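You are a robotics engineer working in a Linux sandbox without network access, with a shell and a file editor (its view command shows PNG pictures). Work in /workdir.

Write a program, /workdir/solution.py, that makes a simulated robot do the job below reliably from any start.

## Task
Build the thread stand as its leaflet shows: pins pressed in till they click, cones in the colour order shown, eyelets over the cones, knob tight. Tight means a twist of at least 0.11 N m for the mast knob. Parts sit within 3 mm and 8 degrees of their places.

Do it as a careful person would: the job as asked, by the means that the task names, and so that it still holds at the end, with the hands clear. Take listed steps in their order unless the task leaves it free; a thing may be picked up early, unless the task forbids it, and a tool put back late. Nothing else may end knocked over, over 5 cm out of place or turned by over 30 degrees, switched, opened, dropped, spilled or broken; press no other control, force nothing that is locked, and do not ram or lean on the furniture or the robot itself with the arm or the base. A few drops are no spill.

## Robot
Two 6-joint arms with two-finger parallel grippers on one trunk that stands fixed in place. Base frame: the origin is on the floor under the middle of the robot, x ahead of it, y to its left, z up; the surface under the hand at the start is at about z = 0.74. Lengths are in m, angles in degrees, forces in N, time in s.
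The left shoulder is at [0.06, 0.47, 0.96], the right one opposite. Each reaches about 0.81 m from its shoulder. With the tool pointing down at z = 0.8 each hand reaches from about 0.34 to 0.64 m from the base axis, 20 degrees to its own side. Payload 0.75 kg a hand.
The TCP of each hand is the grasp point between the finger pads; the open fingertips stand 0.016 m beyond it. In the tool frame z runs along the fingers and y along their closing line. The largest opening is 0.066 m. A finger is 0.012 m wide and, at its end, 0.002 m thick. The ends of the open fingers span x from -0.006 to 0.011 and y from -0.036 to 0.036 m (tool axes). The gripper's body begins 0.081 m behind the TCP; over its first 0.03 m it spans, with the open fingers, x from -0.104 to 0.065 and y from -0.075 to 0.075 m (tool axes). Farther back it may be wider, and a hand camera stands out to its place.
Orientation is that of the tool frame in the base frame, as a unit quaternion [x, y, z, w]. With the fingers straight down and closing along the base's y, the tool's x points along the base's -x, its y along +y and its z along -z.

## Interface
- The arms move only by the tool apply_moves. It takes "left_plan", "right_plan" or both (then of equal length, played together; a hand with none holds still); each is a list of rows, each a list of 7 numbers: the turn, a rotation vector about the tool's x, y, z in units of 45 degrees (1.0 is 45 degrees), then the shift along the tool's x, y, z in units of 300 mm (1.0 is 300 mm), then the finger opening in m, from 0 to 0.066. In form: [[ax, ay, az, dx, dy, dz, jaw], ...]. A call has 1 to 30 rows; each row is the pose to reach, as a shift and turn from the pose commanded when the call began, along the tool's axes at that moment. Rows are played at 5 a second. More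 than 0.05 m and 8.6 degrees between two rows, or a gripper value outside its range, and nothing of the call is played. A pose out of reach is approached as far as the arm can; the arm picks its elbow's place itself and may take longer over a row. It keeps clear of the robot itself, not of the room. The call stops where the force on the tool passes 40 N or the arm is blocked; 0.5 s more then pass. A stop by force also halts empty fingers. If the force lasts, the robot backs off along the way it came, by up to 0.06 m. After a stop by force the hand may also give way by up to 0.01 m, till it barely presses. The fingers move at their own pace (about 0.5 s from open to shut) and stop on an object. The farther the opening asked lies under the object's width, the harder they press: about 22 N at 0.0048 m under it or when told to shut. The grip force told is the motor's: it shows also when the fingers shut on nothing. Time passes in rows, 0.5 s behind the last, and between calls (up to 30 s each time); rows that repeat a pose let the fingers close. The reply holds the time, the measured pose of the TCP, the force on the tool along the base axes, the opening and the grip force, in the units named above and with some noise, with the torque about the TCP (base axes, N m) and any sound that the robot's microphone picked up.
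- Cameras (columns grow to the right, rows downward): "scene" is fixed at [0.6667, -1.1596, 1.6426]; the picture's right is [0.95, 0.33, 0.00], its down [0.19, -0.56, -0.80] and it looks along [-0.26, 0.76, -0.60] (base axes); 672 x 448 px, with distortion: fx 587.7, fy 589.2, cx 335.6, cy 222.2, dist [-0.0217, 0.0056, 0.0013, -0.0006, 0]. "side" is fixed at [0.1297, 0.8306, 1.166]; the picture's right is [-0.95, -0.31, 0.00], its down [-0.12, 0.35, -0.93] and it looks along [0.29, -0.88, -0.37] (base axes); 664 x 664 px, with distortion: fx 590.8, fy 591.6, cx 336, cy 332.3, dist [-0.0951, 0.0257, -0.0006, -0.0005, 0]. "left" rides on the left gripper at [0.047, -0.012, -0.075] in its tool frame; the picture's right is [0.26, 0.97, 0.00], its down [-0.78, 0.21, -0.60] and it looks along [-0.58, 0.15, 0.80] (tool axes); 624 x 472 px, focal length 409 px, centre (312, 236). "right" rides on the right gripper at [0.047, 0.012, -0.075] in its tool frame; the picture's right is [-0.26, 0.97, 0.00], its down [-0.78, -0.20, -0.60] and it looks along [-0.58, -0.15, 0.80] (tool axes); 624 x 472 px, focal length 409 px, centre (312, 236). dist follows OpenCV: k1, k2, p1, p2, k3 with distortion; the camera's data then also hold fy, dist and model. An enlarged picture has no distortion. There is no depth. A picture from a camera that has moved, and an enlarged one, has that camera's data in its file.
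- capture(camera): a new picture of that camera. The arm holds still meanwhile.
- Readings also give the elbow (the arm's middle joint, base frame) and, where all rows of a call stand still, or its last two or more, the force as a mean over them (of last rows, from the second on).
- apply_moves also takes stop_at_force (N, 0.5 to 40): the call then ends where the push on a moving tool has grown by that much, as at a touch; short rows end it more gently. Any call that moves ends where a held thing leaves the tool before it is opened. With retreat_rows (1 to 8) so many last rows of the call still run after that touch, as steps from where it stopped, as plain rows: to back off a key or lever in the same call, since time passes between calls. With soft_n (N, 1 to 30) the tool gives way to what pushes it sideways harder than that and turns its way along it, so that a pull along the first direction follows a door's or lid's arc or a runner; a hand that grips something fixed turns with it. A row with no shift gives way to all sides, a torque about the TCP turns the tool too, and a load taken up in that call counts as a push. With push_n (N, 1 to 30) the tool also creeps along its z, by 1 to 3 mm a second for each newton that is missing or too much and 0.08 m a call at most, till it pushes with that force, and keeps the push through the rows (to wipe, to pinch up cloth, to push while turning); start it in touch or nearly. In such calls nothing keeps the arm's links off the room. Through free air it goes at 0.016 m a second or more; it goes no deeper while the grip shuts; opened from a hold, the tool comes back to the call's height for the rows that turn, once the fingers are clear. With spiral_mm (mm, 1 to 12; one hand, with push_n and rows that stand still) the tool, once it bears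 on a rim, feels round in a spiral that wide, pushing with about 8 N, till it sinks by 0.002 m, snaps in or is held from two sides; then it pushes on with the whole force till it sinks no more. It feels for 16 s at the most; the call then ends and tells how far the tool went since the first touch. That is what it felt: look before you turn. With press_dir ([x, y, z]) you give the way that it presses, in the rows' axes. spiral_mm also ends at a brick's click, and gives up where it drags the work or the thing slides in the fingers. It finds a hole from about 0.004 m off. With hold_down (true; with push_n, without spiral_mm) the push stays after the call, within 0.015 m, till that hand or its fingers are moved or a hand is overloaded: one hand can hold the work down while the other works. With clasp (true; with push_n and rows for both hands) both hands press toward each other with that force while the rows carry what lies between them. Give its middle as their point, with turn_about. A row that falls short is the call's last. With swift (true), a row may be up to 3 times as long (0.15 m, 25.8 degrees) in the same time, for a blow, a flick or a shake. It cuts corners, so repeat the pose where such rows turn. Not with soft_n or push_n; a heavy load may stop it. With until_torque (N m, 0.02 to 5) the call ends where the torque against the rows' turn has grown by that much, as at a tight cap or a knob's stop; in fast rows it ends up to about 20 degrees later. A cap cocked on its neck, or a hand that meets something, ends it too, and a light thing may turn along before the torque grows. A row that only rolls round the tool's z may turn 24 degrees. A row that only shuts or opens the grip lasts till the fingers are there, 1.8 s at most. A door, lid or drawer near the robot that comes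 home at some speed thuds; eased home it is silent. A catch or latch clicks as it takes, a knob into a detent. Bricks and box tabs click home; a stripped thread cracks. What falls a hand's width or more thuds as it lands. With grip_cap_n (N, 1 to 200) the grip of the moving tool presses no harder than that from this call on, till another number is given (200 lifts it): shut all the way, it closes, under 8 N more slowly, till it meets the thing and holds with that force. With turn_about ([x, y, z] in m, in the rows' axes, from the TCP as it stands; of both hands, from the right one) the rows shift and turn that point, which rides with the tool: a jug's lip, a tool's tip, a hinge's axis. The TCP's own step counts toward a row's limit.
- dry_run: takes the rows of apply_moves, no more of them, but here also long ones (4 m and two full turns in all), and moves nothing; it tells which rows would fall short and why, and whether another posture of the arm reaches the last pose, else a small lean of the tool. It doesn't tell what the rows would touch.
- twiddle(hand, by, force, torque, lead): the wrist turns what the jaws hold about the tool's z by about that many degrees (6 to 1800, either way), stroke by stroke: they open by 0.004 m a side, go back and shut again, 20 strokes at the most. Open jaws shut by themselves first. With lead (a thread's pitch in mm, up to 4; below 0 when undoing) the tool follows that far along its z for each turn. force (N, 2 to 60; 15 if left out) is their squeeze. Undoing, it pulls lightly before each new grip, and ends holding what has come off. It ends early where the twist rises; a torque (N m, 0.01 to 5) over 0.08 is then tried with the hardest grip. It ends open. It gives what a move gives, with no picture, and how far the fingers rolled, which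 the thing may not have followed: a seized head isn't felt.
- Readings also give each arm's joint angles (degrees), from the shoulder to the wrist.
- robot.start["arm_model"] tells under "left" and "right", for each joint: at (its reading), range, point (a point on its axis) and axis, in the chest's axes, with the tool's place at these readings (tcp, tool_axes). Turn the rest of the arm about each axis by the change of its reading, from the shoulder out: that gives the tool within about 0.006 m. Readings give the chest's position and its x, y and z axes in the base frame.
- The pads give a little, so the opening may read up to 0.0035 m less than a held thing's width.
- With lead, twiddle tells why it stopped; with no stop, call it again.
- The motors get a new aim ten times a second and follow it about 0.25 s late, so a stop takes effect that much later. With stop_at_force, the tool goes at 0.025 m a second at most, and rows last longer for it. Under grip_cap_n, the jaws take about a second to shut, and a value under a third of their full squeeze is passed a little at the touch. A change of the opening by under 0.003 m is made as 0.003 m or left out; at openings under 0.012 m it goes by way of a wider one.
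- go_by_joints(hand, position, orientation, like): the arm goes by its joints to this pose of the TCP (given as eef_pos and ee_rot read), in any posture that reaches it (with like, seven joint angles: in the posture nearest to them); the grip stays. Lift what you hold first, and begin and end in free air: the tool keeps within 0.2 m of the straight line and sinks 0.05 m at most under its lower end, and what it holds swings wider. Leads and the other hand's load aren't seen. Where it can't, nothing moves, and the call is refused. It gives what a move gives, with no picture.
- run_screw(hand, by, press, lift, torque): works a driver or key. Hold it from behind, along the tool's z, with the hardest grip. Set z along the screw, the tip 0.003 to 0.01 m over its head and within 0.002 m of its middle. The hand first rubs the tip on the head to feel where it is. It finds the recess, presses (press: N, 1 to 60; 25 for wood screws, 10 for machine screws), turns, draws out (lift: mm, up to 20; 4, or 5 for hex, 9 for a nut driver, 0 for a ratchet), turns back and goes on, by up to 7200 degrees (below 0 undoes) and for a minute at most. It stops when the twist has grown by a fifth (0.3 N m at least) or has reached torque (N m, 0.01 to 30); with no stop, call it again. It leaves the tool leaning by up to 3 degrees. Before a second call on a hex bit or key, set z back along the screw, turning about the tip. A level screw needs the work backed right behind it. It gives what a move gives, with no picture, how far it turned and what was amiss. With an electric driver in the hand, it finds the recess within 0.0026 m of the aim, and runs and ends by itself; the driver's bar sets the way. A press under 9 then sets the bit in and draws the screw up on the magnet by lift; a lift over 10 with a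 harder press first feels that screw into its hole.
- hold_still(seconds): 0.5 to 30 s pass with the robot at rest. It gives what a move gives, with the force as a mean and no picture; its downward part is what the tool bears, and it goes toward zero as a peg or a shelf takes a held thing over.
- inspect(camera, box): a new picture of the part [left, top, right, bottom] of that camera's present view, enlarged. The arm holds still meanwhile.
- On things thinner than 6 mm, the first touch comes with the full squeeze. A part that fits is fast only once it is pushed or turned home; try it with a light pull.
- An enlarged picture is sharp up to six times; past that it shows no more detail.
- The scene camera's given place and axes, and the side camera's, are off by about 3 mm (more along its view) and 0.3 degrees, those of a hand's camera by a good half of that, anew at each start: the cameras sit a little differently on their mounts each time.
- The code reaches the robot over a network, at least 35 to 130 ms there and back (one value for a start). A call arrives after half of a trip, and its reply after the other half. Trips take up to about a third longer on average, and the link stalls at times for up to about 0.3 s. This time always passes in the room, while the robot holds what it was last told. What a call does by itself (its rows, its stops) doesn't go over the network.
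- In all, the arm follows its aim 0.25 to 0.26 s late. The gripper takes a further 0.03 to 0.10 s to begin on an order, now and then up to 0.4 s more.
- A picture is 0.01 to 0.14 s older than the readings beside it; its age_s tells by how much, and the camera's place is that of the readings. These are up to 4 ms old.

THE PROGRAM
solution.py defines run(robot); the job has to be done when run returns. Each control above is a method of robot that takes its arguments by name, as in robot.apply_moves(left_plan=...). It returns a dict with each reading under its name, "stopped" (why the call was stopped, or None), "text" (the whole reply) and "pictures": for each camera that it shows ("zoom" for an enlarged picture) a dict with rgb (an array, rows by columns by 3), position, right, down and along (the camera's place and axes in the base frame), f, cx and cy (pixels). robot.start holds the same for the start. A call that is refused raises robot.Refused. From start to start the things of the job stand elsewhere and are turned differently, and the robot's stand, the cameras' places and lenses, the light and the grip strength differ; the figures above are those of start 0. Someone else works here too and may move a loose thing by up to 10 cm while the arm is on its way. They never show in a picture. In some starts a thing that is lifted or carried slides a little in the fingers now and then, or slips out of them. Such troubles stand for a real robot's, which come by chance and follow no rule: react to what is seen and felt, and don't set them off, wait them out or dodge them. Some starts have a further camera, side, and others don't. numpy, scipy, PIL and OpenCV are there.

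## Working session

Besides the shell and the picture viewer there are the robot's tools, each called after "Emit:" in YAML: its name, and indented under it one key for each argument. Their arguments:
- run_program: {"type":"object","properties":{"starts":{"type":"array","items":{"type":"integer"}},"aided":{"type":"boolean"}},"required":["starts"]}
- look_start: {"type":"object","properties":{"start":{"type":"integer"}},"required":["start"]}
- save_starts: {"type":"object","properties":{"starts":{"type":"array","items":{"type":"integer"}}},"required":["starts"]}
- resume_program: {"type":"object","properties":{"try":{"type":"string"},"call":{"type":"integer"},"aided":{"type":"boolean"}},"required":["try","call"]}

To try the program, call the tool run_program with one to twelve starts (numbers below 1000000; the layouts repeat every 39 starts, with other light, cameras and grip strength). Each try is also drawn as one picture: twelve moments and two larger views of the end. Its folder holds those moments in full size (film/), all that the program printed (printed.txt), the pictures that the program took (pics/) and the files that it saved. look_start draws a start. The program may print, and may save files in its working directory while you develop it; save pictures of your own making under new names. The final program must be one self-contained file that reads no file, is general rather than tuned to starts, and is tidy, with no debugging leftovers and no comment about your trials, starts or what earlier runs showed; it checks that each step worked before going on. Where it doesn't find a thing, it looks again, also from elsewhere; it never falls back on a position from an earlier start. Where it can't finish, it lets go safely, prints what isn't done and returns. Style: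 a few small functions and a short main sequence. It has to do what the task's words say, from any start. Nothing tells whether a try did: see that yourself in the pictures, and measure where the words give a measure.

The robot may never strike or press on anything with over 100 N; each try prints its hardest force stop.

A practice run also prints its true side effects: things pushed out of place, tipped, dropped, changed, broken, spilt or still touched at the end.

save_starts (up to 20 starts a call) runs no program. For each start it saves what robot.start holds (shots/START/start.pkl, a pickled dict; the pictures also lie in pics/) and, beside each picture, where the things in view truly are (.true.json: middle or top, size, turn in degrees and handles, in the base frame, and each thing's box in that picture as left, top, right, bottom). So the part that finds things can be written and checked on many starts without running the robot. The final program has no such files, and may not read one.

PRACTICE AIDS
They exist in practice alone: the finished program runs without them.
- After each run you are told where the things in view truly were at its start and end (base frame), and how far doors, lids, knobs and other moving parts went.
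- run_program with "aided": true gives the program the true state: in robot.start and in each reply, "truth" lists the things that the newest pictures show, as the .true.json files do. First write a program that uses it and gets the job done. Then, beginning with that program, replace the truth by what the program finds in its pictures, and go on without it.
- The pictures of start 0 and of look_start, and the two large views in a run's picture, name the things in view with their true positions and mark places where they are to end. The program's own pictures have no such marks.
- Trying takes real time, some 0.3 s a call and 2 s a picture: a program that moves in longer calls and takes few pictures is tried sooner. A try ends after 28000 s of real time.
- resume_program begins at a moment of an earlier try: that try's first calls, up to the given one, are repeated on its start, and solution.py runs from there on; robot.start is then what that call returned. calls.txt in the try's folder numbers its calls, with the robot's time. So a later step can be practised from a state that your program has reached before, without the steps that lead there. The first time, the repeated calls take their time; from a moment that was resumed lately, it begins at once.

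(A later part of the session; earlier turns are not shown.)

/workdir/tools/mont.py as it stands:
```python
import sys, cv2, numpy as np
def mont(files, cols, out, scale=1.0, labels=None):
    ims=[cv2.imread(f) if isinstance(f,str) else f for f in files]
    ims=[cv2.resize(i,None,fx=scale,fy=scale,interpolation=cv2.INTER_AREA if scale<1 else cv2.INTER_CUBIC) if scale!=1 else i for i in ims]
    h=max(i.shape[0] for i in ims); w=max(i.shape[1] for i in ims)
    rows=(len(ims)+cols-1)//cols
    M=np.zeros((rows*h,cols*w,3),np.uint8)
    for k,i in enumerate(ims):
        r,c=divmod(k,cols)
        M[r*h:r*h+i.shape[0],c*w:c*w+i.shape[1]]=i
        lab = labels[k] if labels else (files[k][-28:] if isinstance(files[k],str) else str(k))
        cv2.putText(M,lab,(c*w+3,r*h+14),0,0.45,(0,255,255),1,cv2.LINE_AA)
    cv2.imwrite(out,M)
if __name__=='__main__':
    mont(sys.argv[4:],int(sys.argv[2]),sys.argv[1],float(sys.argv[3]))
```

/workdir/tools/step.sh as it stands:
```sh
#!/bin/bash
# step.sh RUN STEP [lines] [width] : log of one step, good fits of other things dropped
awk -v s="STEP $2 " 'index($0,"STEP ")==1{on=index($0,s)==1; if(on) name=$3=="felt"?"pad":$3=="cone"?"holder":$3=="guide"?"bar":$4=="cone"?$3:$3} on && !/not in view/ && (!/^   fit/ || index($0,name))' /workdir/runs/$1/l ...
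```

```bash
cd /workdir; for d in runs/046*; do echo "== $d"; grep -E "^(STEP|Trying|Stopped|The thread|missing|SKEW)" $d/log.txt | awk '/^STEP/{s=$0; next} {print "  ["s"] "$0}' | sed -E 's/ cpu [0-9]+ wall [0-9]+//' | cut -c1-170; done
```

```text
== runs/046_start1
  [STEP tighten] SKEW -0.9238257844823949 h 1.3266850053006465
  [STEP end] The thread stand is built.
== runs/046_start11
  [STEP 1 bobbin] Trying again: the bobbin is not where it was thought to be.
  [STEP 9 felt pad] Trying again: the felt pad is not where it was thought to be.
  [STEP 9 felt pad] Trying FAILED STEP no way to bring the felt pad to its place
  [STEP 19 purple cone] Trying again: no free way for the left arm.
  [STEP 20 guide bar] Trying again: the guide bar slipped out.
  [STEP tighten] SKEW -1.0658640745668144 h 0.8915841495762606
  [STEP end] The thread stand is built.
== runs/046_start14
  [] missing ['red cone']
  [] missing ['red cone']
  [] missing ['red cone']
  [] Stopped: not found: red cone. Not done: mast, pin, pin, pin, pin, felt pad, felt pad, felt pad, felt pad, cone holder, cone holder, cone holder, cone holder, pink co
== runs/046_start16
  [STEP 8 felt pad] Trying again: the felt pad was missed.
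  [STEP 20 purple cone] Trying again: no free way for the left arm.
  [STEP tighten] SKEW 0.13152281215033673 h 1.029673747405127
  [STEP end] The thread stand is built.
== runs/046_start20
  [STEP 2 pin] Trying again: the right hand does not get to its place.
  [STEP 2 pin] Trying again: the pin is not where it was thought to be.
  [STEP 2 pin] Trying again: the pin is not where it was thought to be.
  [STEP 2 pin] Trying again: the pin is not where it was thought to be.
  [STEP 2 pin] Trying again: the pin is not where it was thought to be.
  [STEP 2 pin] Trying FAILED STEP the pin is lost
  [STEP 2 pin] Stopped: the pin is lost. Not done: mast, pin, pin, pin, pin, felt pad, felt pad, felt pad, felt pad, cone holder, cone holder, cone holder, cone holder, p
== runs/046_start23
  [STEP 11 cone holder] Trying again: the cone holder is not where it was thought to be.
  [STEP 17 cream cone] Trying again: no free way for the left arm.
  [STEP tighten] SKEW -0.9805403700779968 h 0.8120600462109735
  [STEP end] The thread stand is built.
== runs/046_start28
  [STEP 2 pin] Trying again: the pin slipped out.
  [STEP 2 pin] Trying FAILED STEP the pin is lost
  [STEP 2 pin] Stopped: the pin is lost. Not done: mast, pin, pin, pin, pin, felt pad, felt pad, felt pad, felt pad, cone holder, cone holder, cone holder, cone holder, p
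== runs/046_start36
  [STEP 5 felt pad] Trying again: the felt pad was missed.
  [STEP 18 purple cone] Trying again: no free way for the left arm.
  [STEP tighten] SKEW -0.7892185401916791 h -0.6984426141310962
  [STEP end] The thread stand is built.
== runs/046_start38
  [STEP 18 purple cone] Trying again: no free way for the left arm.
  [STEP 19 guide bar] Trying FAILED STEP the guide bar is not in its place
  [STEP tighten] SKEW 137.06726096589233 h 0.6653191382200703
  [STEP end] The thread stand is built.
== runs/046_start5
  [STEP 14 mast] Trying again: the right hand does not get to its place.
  [STEP tighten] SKEW -1.1294205196159348 h 1.3034251196098126
  [STEP end] The thread stand is built.
== runs/046_start8
  [STEP 11 cone holder] Trying again: no free way for the right arm.
  [STEP tighten] SKEW -2.58967786293452 h 0.7561418291226119
  [STEP end] The thread stand is built.
== runs/046_start9
  [STEP 16 cream cone] Trying again: the cream cone is not where it was thought to be.
  [STEP tighten] SKEW -2.424039150526593 h 1.1144390926683911
  [STEP end] The thread stand is built.
```

```bash
cd /workdir; tools/step.sh 046_start28 2 70 170; grep -E "^(STEP|PLAN)" runs/046_start28/log.txt
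```

```text
STEP 2 pin cpu 53 wall 358
PLAN pin at [633. -184. 743.] right cost 4.5 tilt 37 off 0 relay [0. -43. 9.]
 LOOK 57 pin
 locate rack [1. 1.] own [-0.4 -8.1 -0.6 0. 0. 4.5]
 fit 439 r pin 0.86 w 0.3 d [0.5 -0.3 -0.5] [0. 0.1 0.] 
 fit 440 r pin 0.91 w 0.5 d [-0.1 0.2 0.2] [0.1 -0. 0.] 
 fit 441 r pin 0.70 w 0.4 d [0.2 -0. -0.3] [-0.1 -0.2 -0.] 
 fit 442 r pin 0.79 w 0.7 d [0.9 -0. -1.1] [0.1 0.1 -0.] 
 fit 443 r pin 0.70 w 0.3 d [0.3 -0.1 -0.3] [-0. -0.1 -0.] 
 fit 444 r pin 0.79 w 0.6 d [0.7 -0. -0.9] [0. 0.1 -0.] 
 locate pin [0.7 0.79] own [-0.1 0.1 -0.1 -0. -0.1 -0.]
115.0 r settle p [632.3 -185.3 813.4] err [0.6 -1.3 0.2] [0.2 0.2 -0.5] F [0.8 -0.9 2.] gap 0.0246 0.1 
116.3 r lower -0.0 p [631.4 -185.1 800.6] err [-0.3 -1.1 -0.] [0.1 0.1 -0.2] F [-1.3 -0.8 3.1] gap 0.0246 0.0 
117.3 r gripped p [631.4 -184.8 800.5] F [-1.43 -1.11 2.87] gap 0.0067 23.0 
 locate rack [1.] own [-0.3 -7.7 -0.6 0. 0. 4.4]
 watch left merit 2.23 az 96 el 18 dist 0.22
 LOOK 66 pin
 locate base [0.72 0.7 0.77 0.96] own [-12.5 -37.9 -0.3 0. -0. 6.]
 fit 455 l pin 0.82 w 0.7 d [2. 1. 0.5] [-0.3 0.2 -0.] 
 fit 456 r pin 0.75 w 2.1 d [1.9 0.8 -1.] [0.2 -0.2 -0.3] 
 fit 457 l pin 1.00 w 1.0 d [0.6 1. 0.3] [0. 0. -0.] 
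 fit 458 r pin 0.87 w 0.4 d [-0.1 0.1 0.1] [0. -0. -0.] 
 fit 459 l pin 0.81 w 0.3 d [0.7 0.5 0.3] [-0. -0.1 -0.] 
 fit 460 r pin 0.80 w 0.4 d [0.1 0. -0.1] [-0. 0. -0.1] 
 fit 461 l pin 1.00 w 1.2 d [0.6 1. 0.2] [0. 0. -0.] 
 fit 462 r pin 0.91 w 1.2 d [-0.2 0. -0.1] [-0. -0. -0.] 
 locate pin [0.81 0.8 1. 0.91] own [-1.4 0.7 0.7 0.4 0. 0.4]
 where pin [0.7 3.7 29.7] lean [-0.5 -0.1] yaw 47.9 own [-1.4 0.7 0.7 0.4 0. 0.4]
131.4 r settle p [539.3 36. 820.2] err [-0.5 -0.9 -2.1] [-0.1 -0.2 0.2] F [-2.9 -4. 1.7] gap 0.0067 23.1 
135.2 r lower 6.9 p [539.9 37.9 818.1] err [1.1 2.2 6.9] [0.7 -0.3 0.2] F [-8. -8.9 4.2] gap 0.0066 23.5 
136.1 r lower 1.9 p [539.6 36.2 813.1] err [0.8 0.4 1.9] [0.3 -0. -0.3] F [-2. -2.2 2.9] gap 0.0066 23.2 
 LOOK 74 pin
 locate base [0.71 0.59 0.91 0.82] own [-12.8 -38. -0.3 0. -0. 5.9]
 fit 471 l pin 0.92 w 1.2 d [-2.9 -1.9 0.8] [-0.2 0.7 -0.] 
 fit 472 r pin 0.74 w 1.8 d [2.6 0.1 -2.8] [0.4 -0.3 -0.] 
 fit 473 l pin 1.00 w 0.6 d [-0.2 -0.1 -0.] [0. 0. -0.] 
 fit 474 r pin 0.85 w 0.4 d [0.4 -0.1 -0.4] [-0. 0. -0.] 
 fit 475 l pin 0.92 w 0.7 d [-1.2 -1.5 -0.4] [-0. -0. -0.] 
 fit 476 r pin 0.70 w 1.6 d [2.2 -0.2 -2.6] [0. -0. -0.] 
 fit 477 l pin 1.00 w 0.6 d [-0.2 -0.1 -0.] [0. 0. -0.] 
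 fit 478 r pin 0.83 w 0.3 d [0.3 -0.1 -0.4] [-0. 0. -0.] 
 locate pin [0.92 0.7 1. 0.83] own [-1.3 0.8 -0.7 0.3 0.4 0.6]
 where pin [0. 0.1 8.1] lean [0.4 -0.1] yaw 47.6 own [-1.3 0.8 -0.7 0.3 0.4 0.6]
138.4 r lower 5.5 p [539.3 37.4 812.6] err [0.3 1.1 5.5] [-0.1 -0.3 0.3] F [0.5 -0.1 4.] gap 0.0066 22.9 
139.3 r lower 3.8 p [539.6 36.5 810.9] err [0.6 0.2 3.8] [0.4 0.2 -0.3] F [-3.3 -3.1 4.7] gap 0.0066 22.9 
140.1 r lower 1.1 p [539. 36.9 808.2] err [0. 0.6 1.1] [-0. -0.1 0.2] F [-0.3 -1. 4.1] gap 0.0066 23.0 
 LOOK 83 pin
 locate base [0.69 0.63 0. 0.82] own [-12.8 -38. -0.3 0. -0. 6.]
 locate base [0.7 0.64 0. 0.84] own [-12.8 -38. -0.3 0. -0. 6.]
 fit 491 l pin 0.87 w 1.7 d [0.2 -1.9 2.] [0.1 0.1 -0.1] 
 fit 492 r pin 0.63 w 1.4 d [0.6 2.1 -0.7] [-0.4 -0. -0.] 
 fit 493 l pin 0.82 w 0.5 d [0.1 -1.3 -0.5] [0. -0. 0.] 
 fit 494 r pin 0.80 w 1.3 d [0.1 -0.1 -0.2] [-0.1 -0. 0.] 
 fit 495 l pin 0.84 w 0.9 d [0.3 -2.6 -0.8] [-0. 0. -0.] 
 fit 496 r pin 0.66 w 0.7 d [0.9 0.9 -1.4] [0. 0. 0.] 
 fit 497 l pin 0.87 w 0.6 d [0.2 -2. -0.8] [0. -0. -0.] 
 fit 498 r pin 0.81 w 0.7 d [0.1 0.1 -0.2] [-0. -0. 0.] 
 locate pin [0.84 0.66 0.87 0.81] own [-0. 0. 3. -0.4 0. -0.1]
 where pin [-0. 0. 3.] lean [0. 0.4] yaw -0.1 own [-0. 0. 3. -0.4 0. -0.1]
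PLAN pin at [539. 38. 752.] left cost 0.6 tilt 28 off 0 goal [0. 129. 4.]
 LOOK 90 pin
 locate base [0.89 1.] own [-12.6 -37.7 -0.3 0. -0. 5.9]
 fit 503 l pin 0.88 w 0.8 d [-0.3 -0.2 -0.9] [0. -0. -0.] 
 fit 504 l pin 0.94 w 0.8 d [1. -0.5 -1.5] [-0. 0. -0.] 
 fit 505 l pin 0.86 w 0.4 d [0.3 -0.2 -0.7] [0. -0. -0.] 
 fit 506 l pin 0.93 w 0.8 d [0.9 -0.5 -1.4] [-0. 0. -0.] 
 locate pin [0.86 0.93] own [-0.7 0.1 2.8 -0.4 0. -0.1]
160.9 l settle p [540. 38.3 819.5] err [1. -0.2 -1.8] [0. -0.1 -0.] F [1.1 -0.9 3.1] gap 0.0245 0.1 
162.1 l lower 1.3 p [540. 40.1 810.1] err [1. 1.6 1.3] [0.1 -0.2 0.6] F [1.2 -1.4 2.] gap 0.0245 0.1 
163.1 l gripped p [539.8 39.7 809.9] F [1.16 -0.47 3.13] gap 0.0068 23.3 
STEP 1 knob cpu 50 wall 309
PLAN knob at [653. 241. 740.] left cost 1.0 tilt 41 off 0 goal [-180.   80.    0.]
STEP 2 pin cpu 53 wall 358
PLAN pin at [ 633. -184.  743.] right cost 4.5 tilt 37 off 0 relay [  0. -43.   9.]
PLAN pin at [539.  38. 752.] left cost 0.6 tilt 28 off 0 goal [  0. 129.   4.]
```

```bash
cd /workdir; tools/step.sh 046_start20 2 400 170 | grep -v "fit " | head -90
```

```text
STEP 2 pin cpu 55 wall 368
PLAN pin at [567. -267. 744.] right cost 1.6 tilt 46 off 0 goal [0. 129. 4.]
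 LOOK 57 pin
 locate base [0 0] own [-28.6 13.3 -0.5 0. -0. -7.4]
 locate base [0 0] own [-28.6 13.3 -0.5 0. -0. -7.4]
 locate base [0 0] own [-28.6 13.3 -0.5 0. -0. -7.4]
 locate rack [0.91 0.97] own [-14.2 -40.1 -0.2 -0. 0. -3.]
 locate pin [0.84 0.91] own [0.1 -0.1 0. 0.3 -0.1 -0.]
121.8 r settle p [563.4 -267.1 809.4] err [-2.9 -1.3 -4.1] [-0.5 0.5 -0.] F [-0.7 -0.3 2.2] gap 0.0244 0.1 
123.6 r settle p [566.1 -264.4 813.5] err [-0.2 1.4 0.] [0.3 0. 0.2] F [0.1 -0.7 2.5] gap 0.0244 0.0 
125.0 r lower 1.3 p [568.1 -263.3 802.3] err [1.8 2.5 1.3] [0.3 -0.1 0.] F [-4.8 -3.3 2.4] gap 0.0244 0.0 
126.0 r gripped p [569.2 -263.9 802.3] F [-3.9 -2.46 2.01] gap 0.0068 25.1 
 locate rack [0.8] own [-12.3 -40.1 -0.2 -0. 0. -3.8]
 watch left merit 1.60 az 158 el 15 dist 0.25
 LOOK 67 pin
 locate base [0.8 0.67 0.58 0.7] own [-28.9 13.1 -0.5 0. -0. -7.3]
 locate base [0.8 0.67 0.58 0.7] own [-29.1 13. -0.5 0. -0. -7.3]
 locate base [0.81 0.67 0.55 0.7] own [-29.1 13. -0.5 0. -0. -7.3]
 locate pin [0.63 0.67 0.45 0.62] own [-2. 0.1 -3.7 0.5 -3.8 -0.2]
 locate pin [0.48 0.62 0. 0.46] own [-1.2 1.1 -12.2 -0. 4.6 1.4]
 locate pin [0.78 0.77 0.86 0.7] own [11.7 -0. 11.1 0.5 -4. -0.3]
 where pin [1.1 2.9 39.] lean [-3. -2.9] yaw 47.8 own [-2. 0.1 -3.7 0.5 -3.8 -0.2]
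145.6 r settle p [494.2 119.7 835.5] err [5.4 3.6 16.9] [1.8 -1.8 -0.2] F [1.9 2.4 8.3] gap 0.0068 25.0 
147.4 r settle p [492.5 117.7 835.1] err [3.6 1.7 16.6] [1.4 -0.8 0.] F [3. 0.5 12.7] gap 0.0068 25.5 
149.3 r settle p [492.6 118.1 831.1] err [3.8 2.1 12.6] [0.9 -0.8 -0.] F [-1.2 -4. 15.7] gap 0.007 25.7 
151.1 r settle p [491.9 117.7 825.] err [3. 1.6 6.5] [0.6 -0.5 0.1] F [2.3 1.2 15.] gap 0.0068 24.9 
156.3 r lower 7.3 p [492. 117.3 814.8] err [4.1 2.5 7.3] [0.5 -0.3 -0.2] F [-2.6 -4.8 14.3] gap 0.0068 25.5 
157.7 r lower 6.6 p [489.6 114.5 814.1] err [1.6 -0.3 6.6] [0.4 -0.1 -0.1] F [5.5 6.1 10.2] gap 0.0068 24.9 
158.6 r lower 3.0 p [489.4 115.1 810.5] err [1.4 0.3 3.] [-0. 0.1 -0.1] F [-2.7 -7.1 16.6] gap 0.0068 25.0 
159.6 r lower 2.9 p [489.1 114. 810.5] err [1.2 -0.8 2.9] [-0.2 0.1 -0.1] F [5.6 6.1 6.4] gap 0.0068 24.7 
160.7 r lower 2.4 p [489. 114.6 809.9] err [1.1 -0.3 2.4] [0.2 -0.1 0.] F [4.5 3.8 16.1] gap 0.0068 24.9 
161.4 r lower 2.2 p [489.2 114.6 809.7] err [1.3 -0.2 2.2] [0.2 0. -0.1] F [-4.3 -7.1 16.3] gap 0.0068 24.8 
 LOOK 82 pin
 locate base [0.8 0.8 0.67 0.84] own [-28.3 13.3 -0.5 0. -0. -7.2]
 locate pin [0.92 0.76 0.92 0.66] own [-1.8 -0.3 -3.3 0.9 -10.9 -0.7]
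 where pin [5.5 3.4 12.1] lean [-5.2 -5.] yaw 47.8 own [-1.8 -0.3 -3.3 0.9 -10.9 -0.7]
 LOOK 87 pin
 locate base [0.81 0.83 0.6 0.88] own [-28.3 13.3 -0.5 0. -0. -7.2]
 locate pin [0.79 0.67 0.94 0.64] own [-4.2 -0.3 -7. 0.2 -27. -0.8]
 where pin [5.9 3.5 14.8] lean [-11.2 -12.9] yaw 48.3 own [-4.2 -0.3 -7. 0.2 -27. -0.8]
169.6 r settle p [445.5 64.9 796.5] err [-44.8 -53. -31.4] [-2.1 1.7 0.7] F [5.4 6.2 2.2] gap 0.0068 24.5 
171.7 r settle p [454.8 71.2 830.7] err [-35.5 -46.6 2.9] [0.4 -0.4 0.] F [0.2 0.6 1.2] gap 0.0068 25.4 
173.8 r settle p [453.8 70.6 826.9] err [-36.5 -47.2 -1.] [0.4 0.2 0.1] F [-2.7 -4.2 2.2] gap 0.0068 25.5 
175.7 r settle p [455.8 68.3 818.6] err [-34.6 -49.5 -9.2] [-0.1 0.1 0.1] F [1.2 0.4 0.3] gap 0.0068 25.3 
Trying again: the right hand does not get to its place.
175.7 r MISHAP pin p [455.8 68.3 818.6] F [1.2 0.4 0.3] gap 0.0068 25.3 
 believed [453. 65. 767.] text: time_s: 175.7 left_eef_pos: [0.3447, 0.1913, 0.8114] left_ee_rot: [0.16, 0.881, -0.102, 0.434] left_contact_force: [-0.3, -0.6, 1.1] left_
 truth [('spool pin', [0.448, 0.055, 0.817], [0.008, 0.008, 0.103], -17.0)]
STATE mishap519 call 96
 locate base [0.79 0.84 0.64 0.89] own [-28. 13. -0.5 0. -0. -7.3]
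 locate rack [0.83 0. 0. 0.] own [-13. -39.3 -0.2 -0.1 0. -4.]
 locate rack [0.84 0. 0. 0.] own [-13.6 -38.8 -0.2 -0. 0. -4.]
 locate rack [0.84 0. 0. 0.] own [-13.6 -38.8 -0.2 -0. 0. -4.]
PLAN pin at [455. 67. 785.] right cost 4.5 relay [0. -129. 9.]
 watch left merit 0.99 az 120 el 10 dist 0.31
 LOOK 117 pin
 locate base [0.73 0.78 0.81 0.] own [-27.8 13.5 -0.5 0. -0. -7.2]
 locate base [0.74 0.77 0.79 0.] own [-27.9 13.7 -0.5 0. -0. -7.2]
 locate base [0.74 0.78 0.79 0.] own [-28. 13.7 -0.5 0. -0. -7.2]
 locate pin [0. 0. 0. 0.] own [-4.2 -0.4 -7. 0.2 -27. -0.8]
 locate pin [0. 0. 0. 0.] own [-4.2 -0.4 -7. 0.2 -27. -0.8]
 locate pin [0. 0. 0. 0.] own [-4.2 -0.4 -7. 0.2 -27. -0.8]
Trying again: the pin is not where it was thought to be.
211.2 r MISHAP pin p [495.4 -132.6 787.9] F [4.2 4.8 0.9] gap 0.0068 24.8 
 believed [492. -134. 737.] text: time_s: 211.2 left_eef_pos: [0.2864, 0.4688, 1.0677] left_ee_rot: [-0.026, 0.993, -0.007, -0.114] left_contact_force: [4.2, 0.5, 1.2] le
 truth [('spool pin', [0.481, -0.143, 0.783], [0.008, 0.008, 0.103], -49.0)]
STATE mishap563 call 122
 locate base [0.69 0.83 0.88 0.86] own [-28.1 13.4 -0.5 0. -0. -7.4]
 locate rack [0.8 0.8 0. 0.] own [-13.5 -38.9 -0.3 -0.1 0. -4.1]
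PLAN pin at [493. -150. 852.] right cost 4.1 relay [0. -43. 9.]
 watch left merit 1.73 az 123 el 21 dist 0.26
 LOOK 144 pin
 locate base [0.84 0.8 0.87 0.85] own [-27.8 13.2 -0.5 0. -0. -7.3]
 locate pin [0. 0. 0. 0.] own [-4.2 -0.4 -7.1 0.2 -27. -0.8]
 locate pin [0.53 0. 0. 0.] own [-11.5 -2.4 -17.6 2.8 -23.3 -3.8]
 locate pin [0. 0. 0. 0.] own [-11.8 -0. 31.2 5.9 -68.9 -3.4]
Trying again: the pin is not where it was thought to be.
253.9 r MISHAP pin p [490.2 -54.4 826.8] F [-7. -5.1 1.5] gap 0.0068 24.8 
 believed [487. -57. 776.] text: time_s: 253.9 left_eef_pos: [0.2861, 0.4708, 1.0687] left_ee_rot: [-0.024, 0.993, -0.006, -0.117] left_contact_force: [3.9, 1.1, 2.4] lef
 truth [('spool pin', [0.479, -0.065, 0.823], [0.008, 0.008, 0.103], -37.0)]
STATE mishap604 call 149
 locate base [0.73 0.84 0.86 0.79] own [-27.8 13.3 -0.5 0. -0. -7.3]
 locate rack [0.82 0.88 0. 0.] own [-13.6 -38.7 -0.3 -0.1 0. -4.1]
PLAN pin at [491. -62. 918.] right cost 4.5 relay [0. -129. 9.]
 watch left merit 2.01 az 100 el 15 dist 0.26
 LOOK 171 pin
 locate base [0.7 0.75 0.89 0.75] own [-27.8 13.5 -0.5 0. -0. -7.3]
 locate pin [0.48 0. 0.46 0.] own [-14.4 -2.8 -0.2 4.5 -25.5 -4.4]
 locate pin [0. 0. 0. 0.55] own [5.4 -0.8 -26.2 11.9 -62.1 -4.7]
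 locate pin [0. 0. 0. 0.54] own [5.6 -1. -26.3 11.9 -62.3 -4.]
```

```bash
cd /workdir; grep -n -A14 "163.1 l gripped" runs/046_start28/log.txt | cut -c1-330; tail -40 runs/046_start28/calls.txt | head -5; ls runs/046_start28/see runs/046_start28/*.state; ls runs/046_start28/pics | sed -n '55,75p' | tr '\n' ' '
```

```text
169:163.1 l gripped p [539.8  39.7 809.9]  F [ 1.16 -0.47  3.13] M [0.12, 0.09, 0.05] gap 0.0068 23.3  
170-   fit 507 l base share 0.37 n 130 w 4.8 d [-1.8  0.5 -1.9] [0.1 0.2 0.5] sd [0.21 0.13 0.14 0.05 0.05 0.1 ] FAIL
171-   fit 508 l base share 0.38 n 129 w 5.1 d [-2.   0.5 -2. ] [0.1 0.2 0.6] sd [0.2  0.12 0.14 0.04 0.05 0.09] FAIL
172-   locate base [0.] own [-12.6 -37.7  -0.3   0.   -0.    5.9]
173-   fit 509 l base share 0.85 n 116 w 1.5 d [-5.9  3.  -0.5] [ 0.1  0.  -1.8] sd [0.15 0.09 0.11 0.04 0.05 0.08] 
174-   fit 510 l base share 0.85 n 116 w 0.5 d [-0. -0. -0.] [ 0. -0.  0.] sd [0.13 0.09 0.1  0.04 0.05 0.07] 
175-   locate base [0.85] own [-18.4 -34.9  -0.3   0.   -0.    4.2]
176-168.5 l STOPPED p [540.5 109.6 858.1]  F [-4.6  3.4 -0.5] M [-0.03, -0.04, 0.0] gap 0.0 18.4 stopped in row 6 (left hand): the held thing left the tool; the commanded pose is now the measured one {'stopped in row 6 (left hand)': 'the held thing left the tool; the commanded pose is now the measured one'}
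177-Trying again: the pin slipped out.
178-168.5 l MISHAP pin p [540.5 109.6 858.1]  F [-4.6  3.4 -0.5] M [-0.03, -0.04, 0.0] gap 0.0 18.4 stopped in row 6 (left hand): the held thing left the tool; the commanded pose is now the measured one {'stopped in row 6 (left hand)': 'the held thing left the tool; the commanded pose is now the measured one'}
179-   believed [535. 112. 801.] text: time_s: 168.5 left_eef_pos: [0.5422, 0.1115, 0.8596] left_ee_rot: [0.122, 0.973, -0.007, 0.198] left_contact_force: [-4.6, 3.4, -0.5] left_moment: [-0.03, -0.04, 0.0] left_finger_gap: 0.0 left_finger_force: 18.4 left_joint angles: [40.5, 43.2, 0.0, 65.1, -14.7, 52.9, 33.2] left_elbow: [0.24
180-   truth [('spool pin', [0.528, 0.057, 0.805], [0.008, 0.008, 0.103], -38.0)]
181-STATE mishap511 call 99
182-   fit 512 l base share 0.25 n 211 w 4.2 d [-3.6 -0.2 -1.7] [0.1 0.2 0.1] sd [0.39 0.89 0.6  0.06 0.06 0.18] FAIL
183-   fit 513 l base share 0.18 n 172 w 4.2 d [-3.7 -0.9 -0.9] [ 0.   0.2 -0. ] sd [0.26 0.63 0.58 0.05 0.06 0.14] FAIL
172 309.9 s apply_moves
173 309.9 s capture
174 312.7 s apply_moves
175 312.8 s capture
176 314.8 s apply_moves
runs/046_start28/mishap511.state
runs/046_start28/s0.state
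runs/046_start28/s1.state

runs/046_start28/see:
0511_mishap.jpg
065_zoom.json 065_zoom.png 071_right.json 071_right.png 072_zoom.json 072_zoom.png 078_right.json 078_right.png 082_left.json 082_left.png 083_right.json 083_right.png 084_zoom.json 084_zoom.png 085_zoom.json 085_zoom.png 091_left.json 091_left.png 092_right.json 092_right.png 093_zoom.json 
```

```bash
cd /workdir; tools/step.sh 046_start38 19 600 170 | grep -v "fit " | grep -v "locate base" | grep -v -E "settle|lower" | head -90
```

```text
STEP 19 guide bar cpu 325 wall 2293
PLAN guide bar at [415. 349. 740.] left cost 53.2 tilt 12 off 2 relay [-100. 200. 0.]
 LOOK 907 guide bar
 locate guide bar [0.89 0.87] own [-0.1 1.7 0.2 -0. 0. -2.3]
1511.6 l gripped p [415.9 351.8 760.1] F [1.49 -0.93 4.15] gap 0.0173 29.0 
 LOOK 916 guide bar
 locate guide bar [0.81 0.96] own [-1.5 0.5 0.2 0.4 0.2 0.1]
 where guide bar [-1.1 0.9 15.4] lean [-0.5 -0.] yaw 0.1 own [-1.5 0.5 0.2 0.4 0.2 0.1]
 LOOK 922 guide bar
 locate guide bar [0.89 0.85] own [-0.5 0.6 0. 0.1 -0.1 0.1]
 where guide bar [0.8 -0. 0.] lean [-0. 0.1] yaw 0.1 own [-0.5 0.6 0. 0.1 -0.1 0.1]
PLAN guide bar at [450. 280. 740.] left cost 53.2 tilt 12 off 2 relay [-100. 200. 0.]
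 LOOK 926 guide bar
 locate guide bar [0.83 0.72] own [-0.2 0.1 -0.2 -0. -0.1 0.]
1551.6 l gripped p [451.7 277.1 760.3] F [-0.99 0.96 1.54] gap 0.0177 28.8 
 LOOK 935 guide bar
 locate guide bar [0.83 0.9] own [-2. 0.2 1. 0.4 -0.4 0.2]
 where guide bar [0.9 1.9 15.6] lean [-0.5 -0.3] yaw -0.8 own [-2. 0.2 1. 0.4 -0.4 0.2]
 LOOK 941 guide bar
 locate guide bar [0.82 0.9] own [0.1 0. 0.1 0. -0.1 0.1]
 where guide bar [-0.1 -0.1 0.1] lean [0. 0.1] yaw 0.1 own [0.1 0. 0.1 0. -0.1 0.1]
PLAN guide bar at [450. 279. 740.] left cost 53.2 tilt 12 off 2 relay [-100. 200. 0.]
 LOOK 945 guide bar
 locate guide bar [0.81 0.77] own [0.4 -0.6 -0.2 -0.1 -0.1 -0.]
1579.7 l gripped p [450.1 276.9 758.8] F [-4.4 1.88 2.17] gap 0.0177 29.0 
 LOOK 953 guide bar
 locate guide bar [0.8 0.94] own [-0.9 0.4 -0.6 -0. -0.2 0.2]
 where guide bar [-0.1 0.8 13.2] lean [0.1 -0.2] yaw 0.3 own [-0.9 0.4 -0.6 -0. -0.2 0.2]
 LOOK 961 guide bar
 locate guide bar [0.86 0.96] own [-0. 0.3 0. -0. -0. 0.3]
 where guide bar [0.2 -0.2 0.] lean [0. 0.] yaw 0.3 own [-0. 0.3 0. -0. -0. 0.3]
PLAN guide bar at [450. 280. 740.] left cost 53.2 tilt 12 off 2 relay [-100. 200. 0.]
 LOOK 965 guide bar
 locate guide bar [0.86 0.78] own [-0.1 -0. -0.2 -0.1 -0. 0.3]
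1608.7 l gripped p [449.4 277.8 759.4] F [-0.7 -0.37 2.81] gap 0.0173 29.2 
 LOOK 972 guide bar
 locate guide bar [0.82 0.92] own [-1.2 0.3 -0.5 0. -0.2 -0.]
 where guide bar [2.6 1.1 16.1] lean [-0.1 -0.1] yaw 0.2 own [-1.2 0.3 -0.5 0. -0.2 -0.]
 LOOK 977 guide bar
 locate guide bar [0.85 0.95] own [-2.3 1.9 0. 0. -0. 0.1]
 where guide bar [3. 0.3 0.] lean [0. 0.1] yaw 0.1 own [-2.3 1.9 0. 0. -0. 0.1]
PLAN guide bar at [448. 281. 740.] left cost 53.2 tilt 12 off 2 relay [-100. 200. 0.]
 LOOK 981 guide bar
 locate guide bar [0.85 0.8] own [-2.3 1.9 -0.1 -0. -0.1 0.]
1637.6 l gripped p [446.2 279.6 760.4] F [-4.7 1.38 1.98] gap 0.0173 29.6 
 LOOK 990 guide bar
 locate guide bar [0.77 0.89] own [0.6 0.3 3. -0.1 -0.2 0.2]
 where guide bar [2.3 -0.8 10.7] lean [-0.3 -0.3] yaw -0.2 own [0.6 0.3 3. -0.1 -0.2 0.2]
 LOOK 996 guide bar
 locate guide bar [0.85 0.98] own [-0. -0. -0.3 -0.1 0. -0.]
 where guide bar [-0. 0. -0.3] lean [0. -0.1] yaw -0.0 own [-0. -0. -0.3 -0.1 0. -0.]
PLAN guide bar at [450. 279. 740.] left cost 53.2 tilt 12 off 2 relay [-100. 200. 0.]
 LOOK 1000 guide bar
 locate guide bar [0.79 0.78] own [-0. 0.2 -0.3 -0.1 0. -0.1]
1664.6 l gripped p [449.9 275.6 760.7] F [-4.18 1.19 1.64] gap 0.0173 29.0 
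 LOOK 1007 guide bar
 locate guide bar [0.81 0.87] own [0.6 0.2 0.1 0. 0. -0.]
 where guide bar [0.7 0.8 16.1] lean [0. 0.] yaw 0.2 own [0.6 0.2 0.1 0. 0. -0.]
 LOOK 1013 guide bar
 locate guide bar [0.86 0.94] own [1. -0.9 0. 0. -0.1 -0.]
 where guide bar [-1.3 -0.1 0.] lean [0. 0.1] yaw -0.0 own [1. -0.9 0. 0. -0.1 -0.]
PLAN guide bar at [451. 278. 740.] left cost 53.2 tilt 12 off 2 relay [-100. 200. 0.]
 LOOK 1017 guide bar
 locate guide bar [0.83 0.74] own [0.9 -1. -0.1 -0.1 -0.1 0.]
1692.7 l gripped p [449.3 277. 759.5] F [0.92 -0.06 3.] gap 0.0173 29.0 
 LOOK 1025 guide bar
 locate guide bar [0.82 0.94] own [-0.1 0.7 -0.6 0.3 0.2 0.6]
 where guide bar [-2.5 -0.9 14.5] lean [-0.3 0.1] yaw -0.9 own [-0.1 0.7 -0.6 0.3 0.2 0.6]
 LOOK 1030 guide bar
 locate guide bar [0.86 0.92] own [-2.6 3.3 0.2 0. -0. 0.4]
 where guide bar [4.2 -0.5 0.2] lean [0. 0.1] yaw 0.4 own [-2.6 3.3 0.2 0. -0. 0.4]
PLAN guide bar at [448. 283. 740.] left cost 53.2 tilt 12 off 2 relay [-100. 200. 0.]
 LOOK 1034 guide bar
 locate guide bar [0.83 0.75] own [-2.3 3. -0. -0. -0. 0.4]
1721.3 l gripped p [445.7 281. 759.2] F [1.27 -0.12 3.94] gap 0.0173 28.9 
 LOOK 1042 guide bar
 locate guide bar [0.81 0.9] own [0.2 0.1 -1.1 -0. 0.2 0.]
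 where guide bar [-0.9 -0.5 14.7] lean [-0.2 0.2] yaw 0.3 own [0.2 0.1 -1.1 -0. 0.2 0.]
 LOOK 1048 guide bar
 locate guide bar [0.82 0.92] own [0.1 1. 0.3 0.1 -0.1 0.2]
 where guide bar [0.6 -0.7 0.3] lean [0. 0.1] yaw 0.2 own [0.1 1. 0.3 0.1 -0.1 0.2]
PLAN guide bar at [450. 280. 740.] left cost 53.2 tilt 12 off 2 relay [-100. 200. 0.]
 LOOK 1052 guide bar
 locate guide bar [0.8 0.78] own [0.6 0.3 -0.1 -0.1 -0. 0.1]
1748.6 l gripped p [448.7 278.3 759.9] F [1.93 0.2 4.29] gap 0.0173 29.1 
 LOOK 1059 guide bar
 locate guide bar [0.82 0.92] own [0.2 0.4 0.1 0.3 -0. -0.]
 where guide bar [0. -0.8 17.8] lean [-0.3 -0.1] yaw -0.1 own [0.2 0.4 0.1 0.3 -0. -0.]
 LOOK 1065 guide bar
 locate guide bar [0.83 0.86] own [0.2 -0.6 -0.3 -0.1 0. 0.4]
```

```bash
cd /workdir; ls runs/046_start28/pics/*.png | sed -n '36,50p' | xargs -n1 basename | tr '\n' ' '; sed -n 90,104p runs/046_start28/calls.txt; cd runs/046_start28; python ../../tools/mont.py /workdir/view/a.png 3 0.8 pics/091_left.png $(ls pics/09[5-9]_left.png pics/09[2-9]_zoom.png | head -4) film/$(ls film | tail -1)
```

```text
091_left.png 092_right.png 093_zoom.png 094_zoom.png 101_left.png 102_right.png 103_zoom.png 104_zoom.png 109_left.png 110_zoom.png 116_left.png 118_scene.png 125_left.png 127_left.png 129_left.png 90 157.9 s apply_moves
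91 157.9 s capture
92 158.0 s inspect
93 160.9 s apply_moves
94 162.1 s apply_moves
95 163.1 s apply_moves
96 165.8 s apply_moves
97 165.8 s capture
98 168.5 s apply_moves
99 168.5 s capture
100 169.9 s apply_moves
101 171.1 s apply_moves
102 172.7 s apply_moves
103 175.9 s apply_moves
104 178.9 s apply_movesls: cannot access 'pics/09[5-9]_left.png': No such file or directory
```

View /workdir/view/a.png

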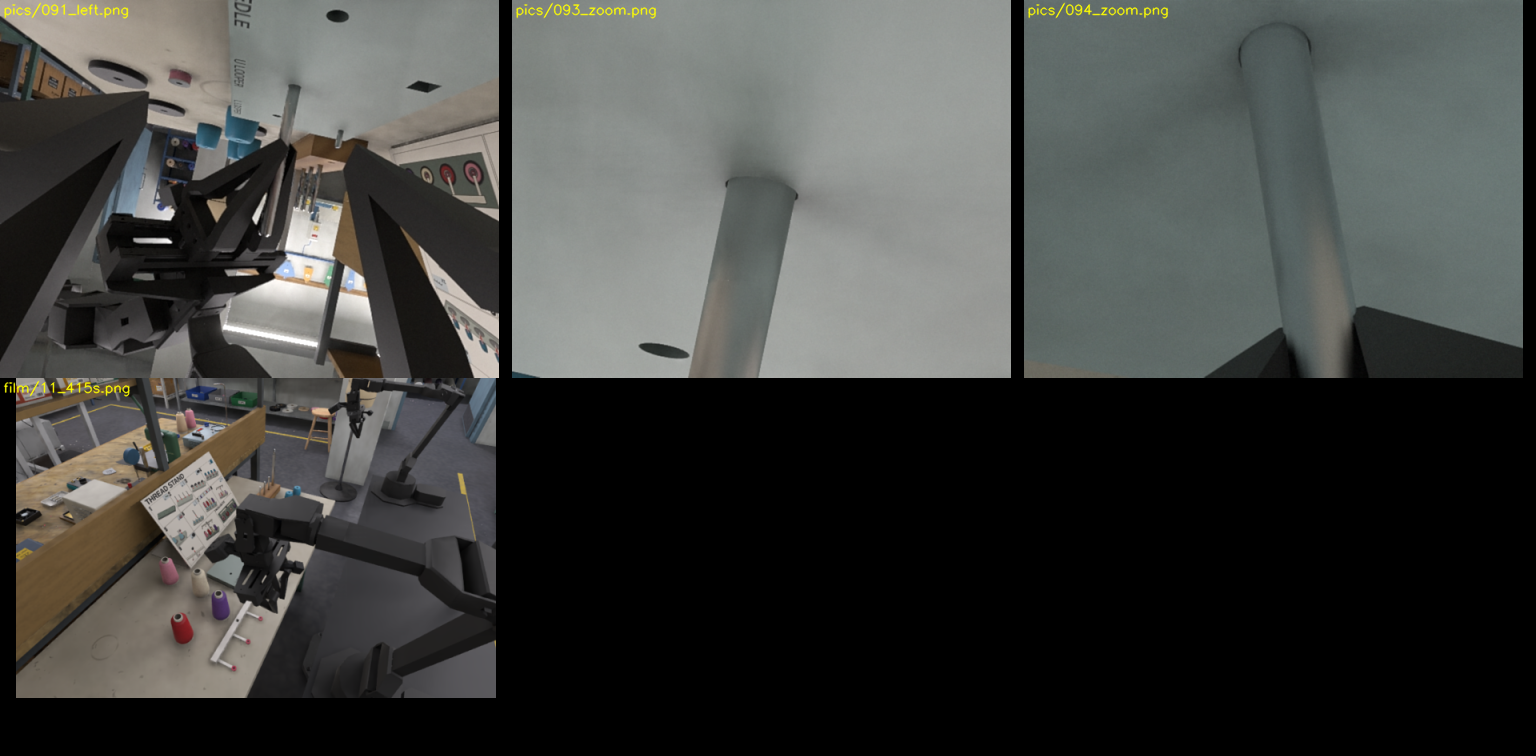

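```bash
cd /workdir/runs/046_start28; python ../../tools/mont.py /workdir/view/a.png 3 0.8 pics/109_left.png pics/116_left.png pics/118_scene.png pics/125_left.png pics/127_left.png pics/129_left.png
```

```text
(no output)
```

View /workdir/view/a.png

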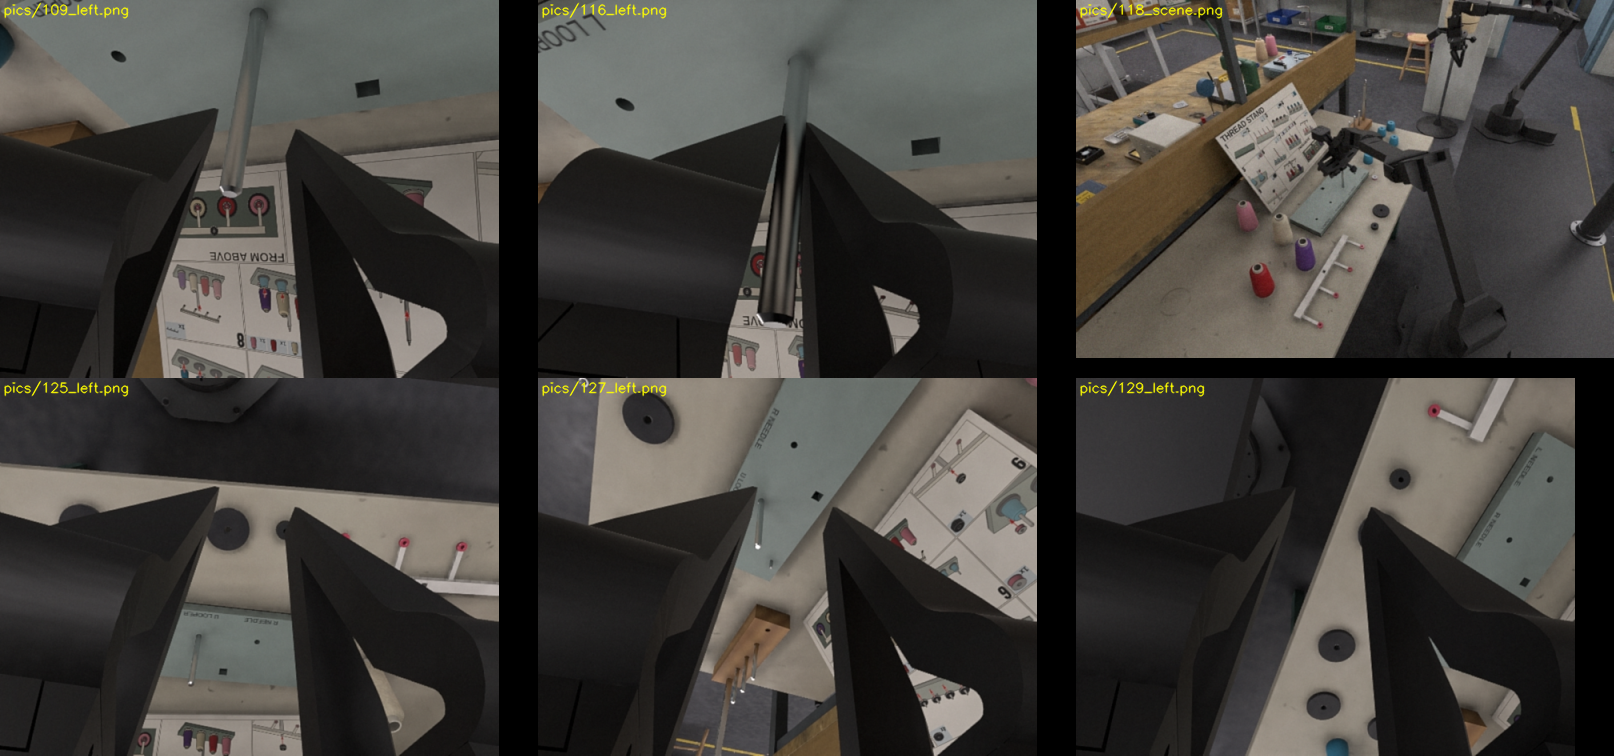

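```bash
cd /workdir/runs/046_start28; python ../../tools/mont.py /workdir/view/a.png 2 1.2 fits/507.jpg fits/510.jpg; sed -n 184,260p log.txt | grep -E "locate|adopt|sightings" | cut -c1-200
```

```text
   locate base [0.   0.   0.   0.55] own [-20.9 -35.1  -0.3   0.   -0.    3.7]
   locate base [0.78 0.74 0.79 0.94] own [-26.2 -22.7  -0.3   0.   -0.    2.1]
   adopt pin [(-1.0, [0, 129]), (-1.0, [0, 129])]
   sightings [[0.871, 0.339, 0.311, -1.591], [0.87, 0.341, 0.276, 1.3], [0.865, 0.371, 0.277, 1.77], [0.853, 0.339, -0.012, -1.899], [0.829, 0.333, 0.211, 1.459], [0.819, 0.472, 0.257, 1.295], [0.818,
   sightings [[0.594, 0.619, 0.11, 1.452], [0.526, 0.618, 0.082, 1.487], [0.494, 0.616, 0.053, 1.469], [0.466, 0.506, 0.292, 2.157], [0.465, 0.626, 0.214, 1.505], [0.458, 0.628, 0.022, -1.078], [0.456
   sightings []
   adopt pin [(-1.5, [340, 363]), (-1.5, [327, 227]), (-0.85, [604, 53]), (-0.8, [603, 32])]
   adopt pin [(-1.5, [340, 363]), (-1.5, [327, 227]), (-0.87, [602, 53]), (-0.85, [605, 31])]
   locate base [0.83 0.85 0.86 0.9 ] own [-26.1 -22.8  -0.3   0.   -0.    2.1]
```

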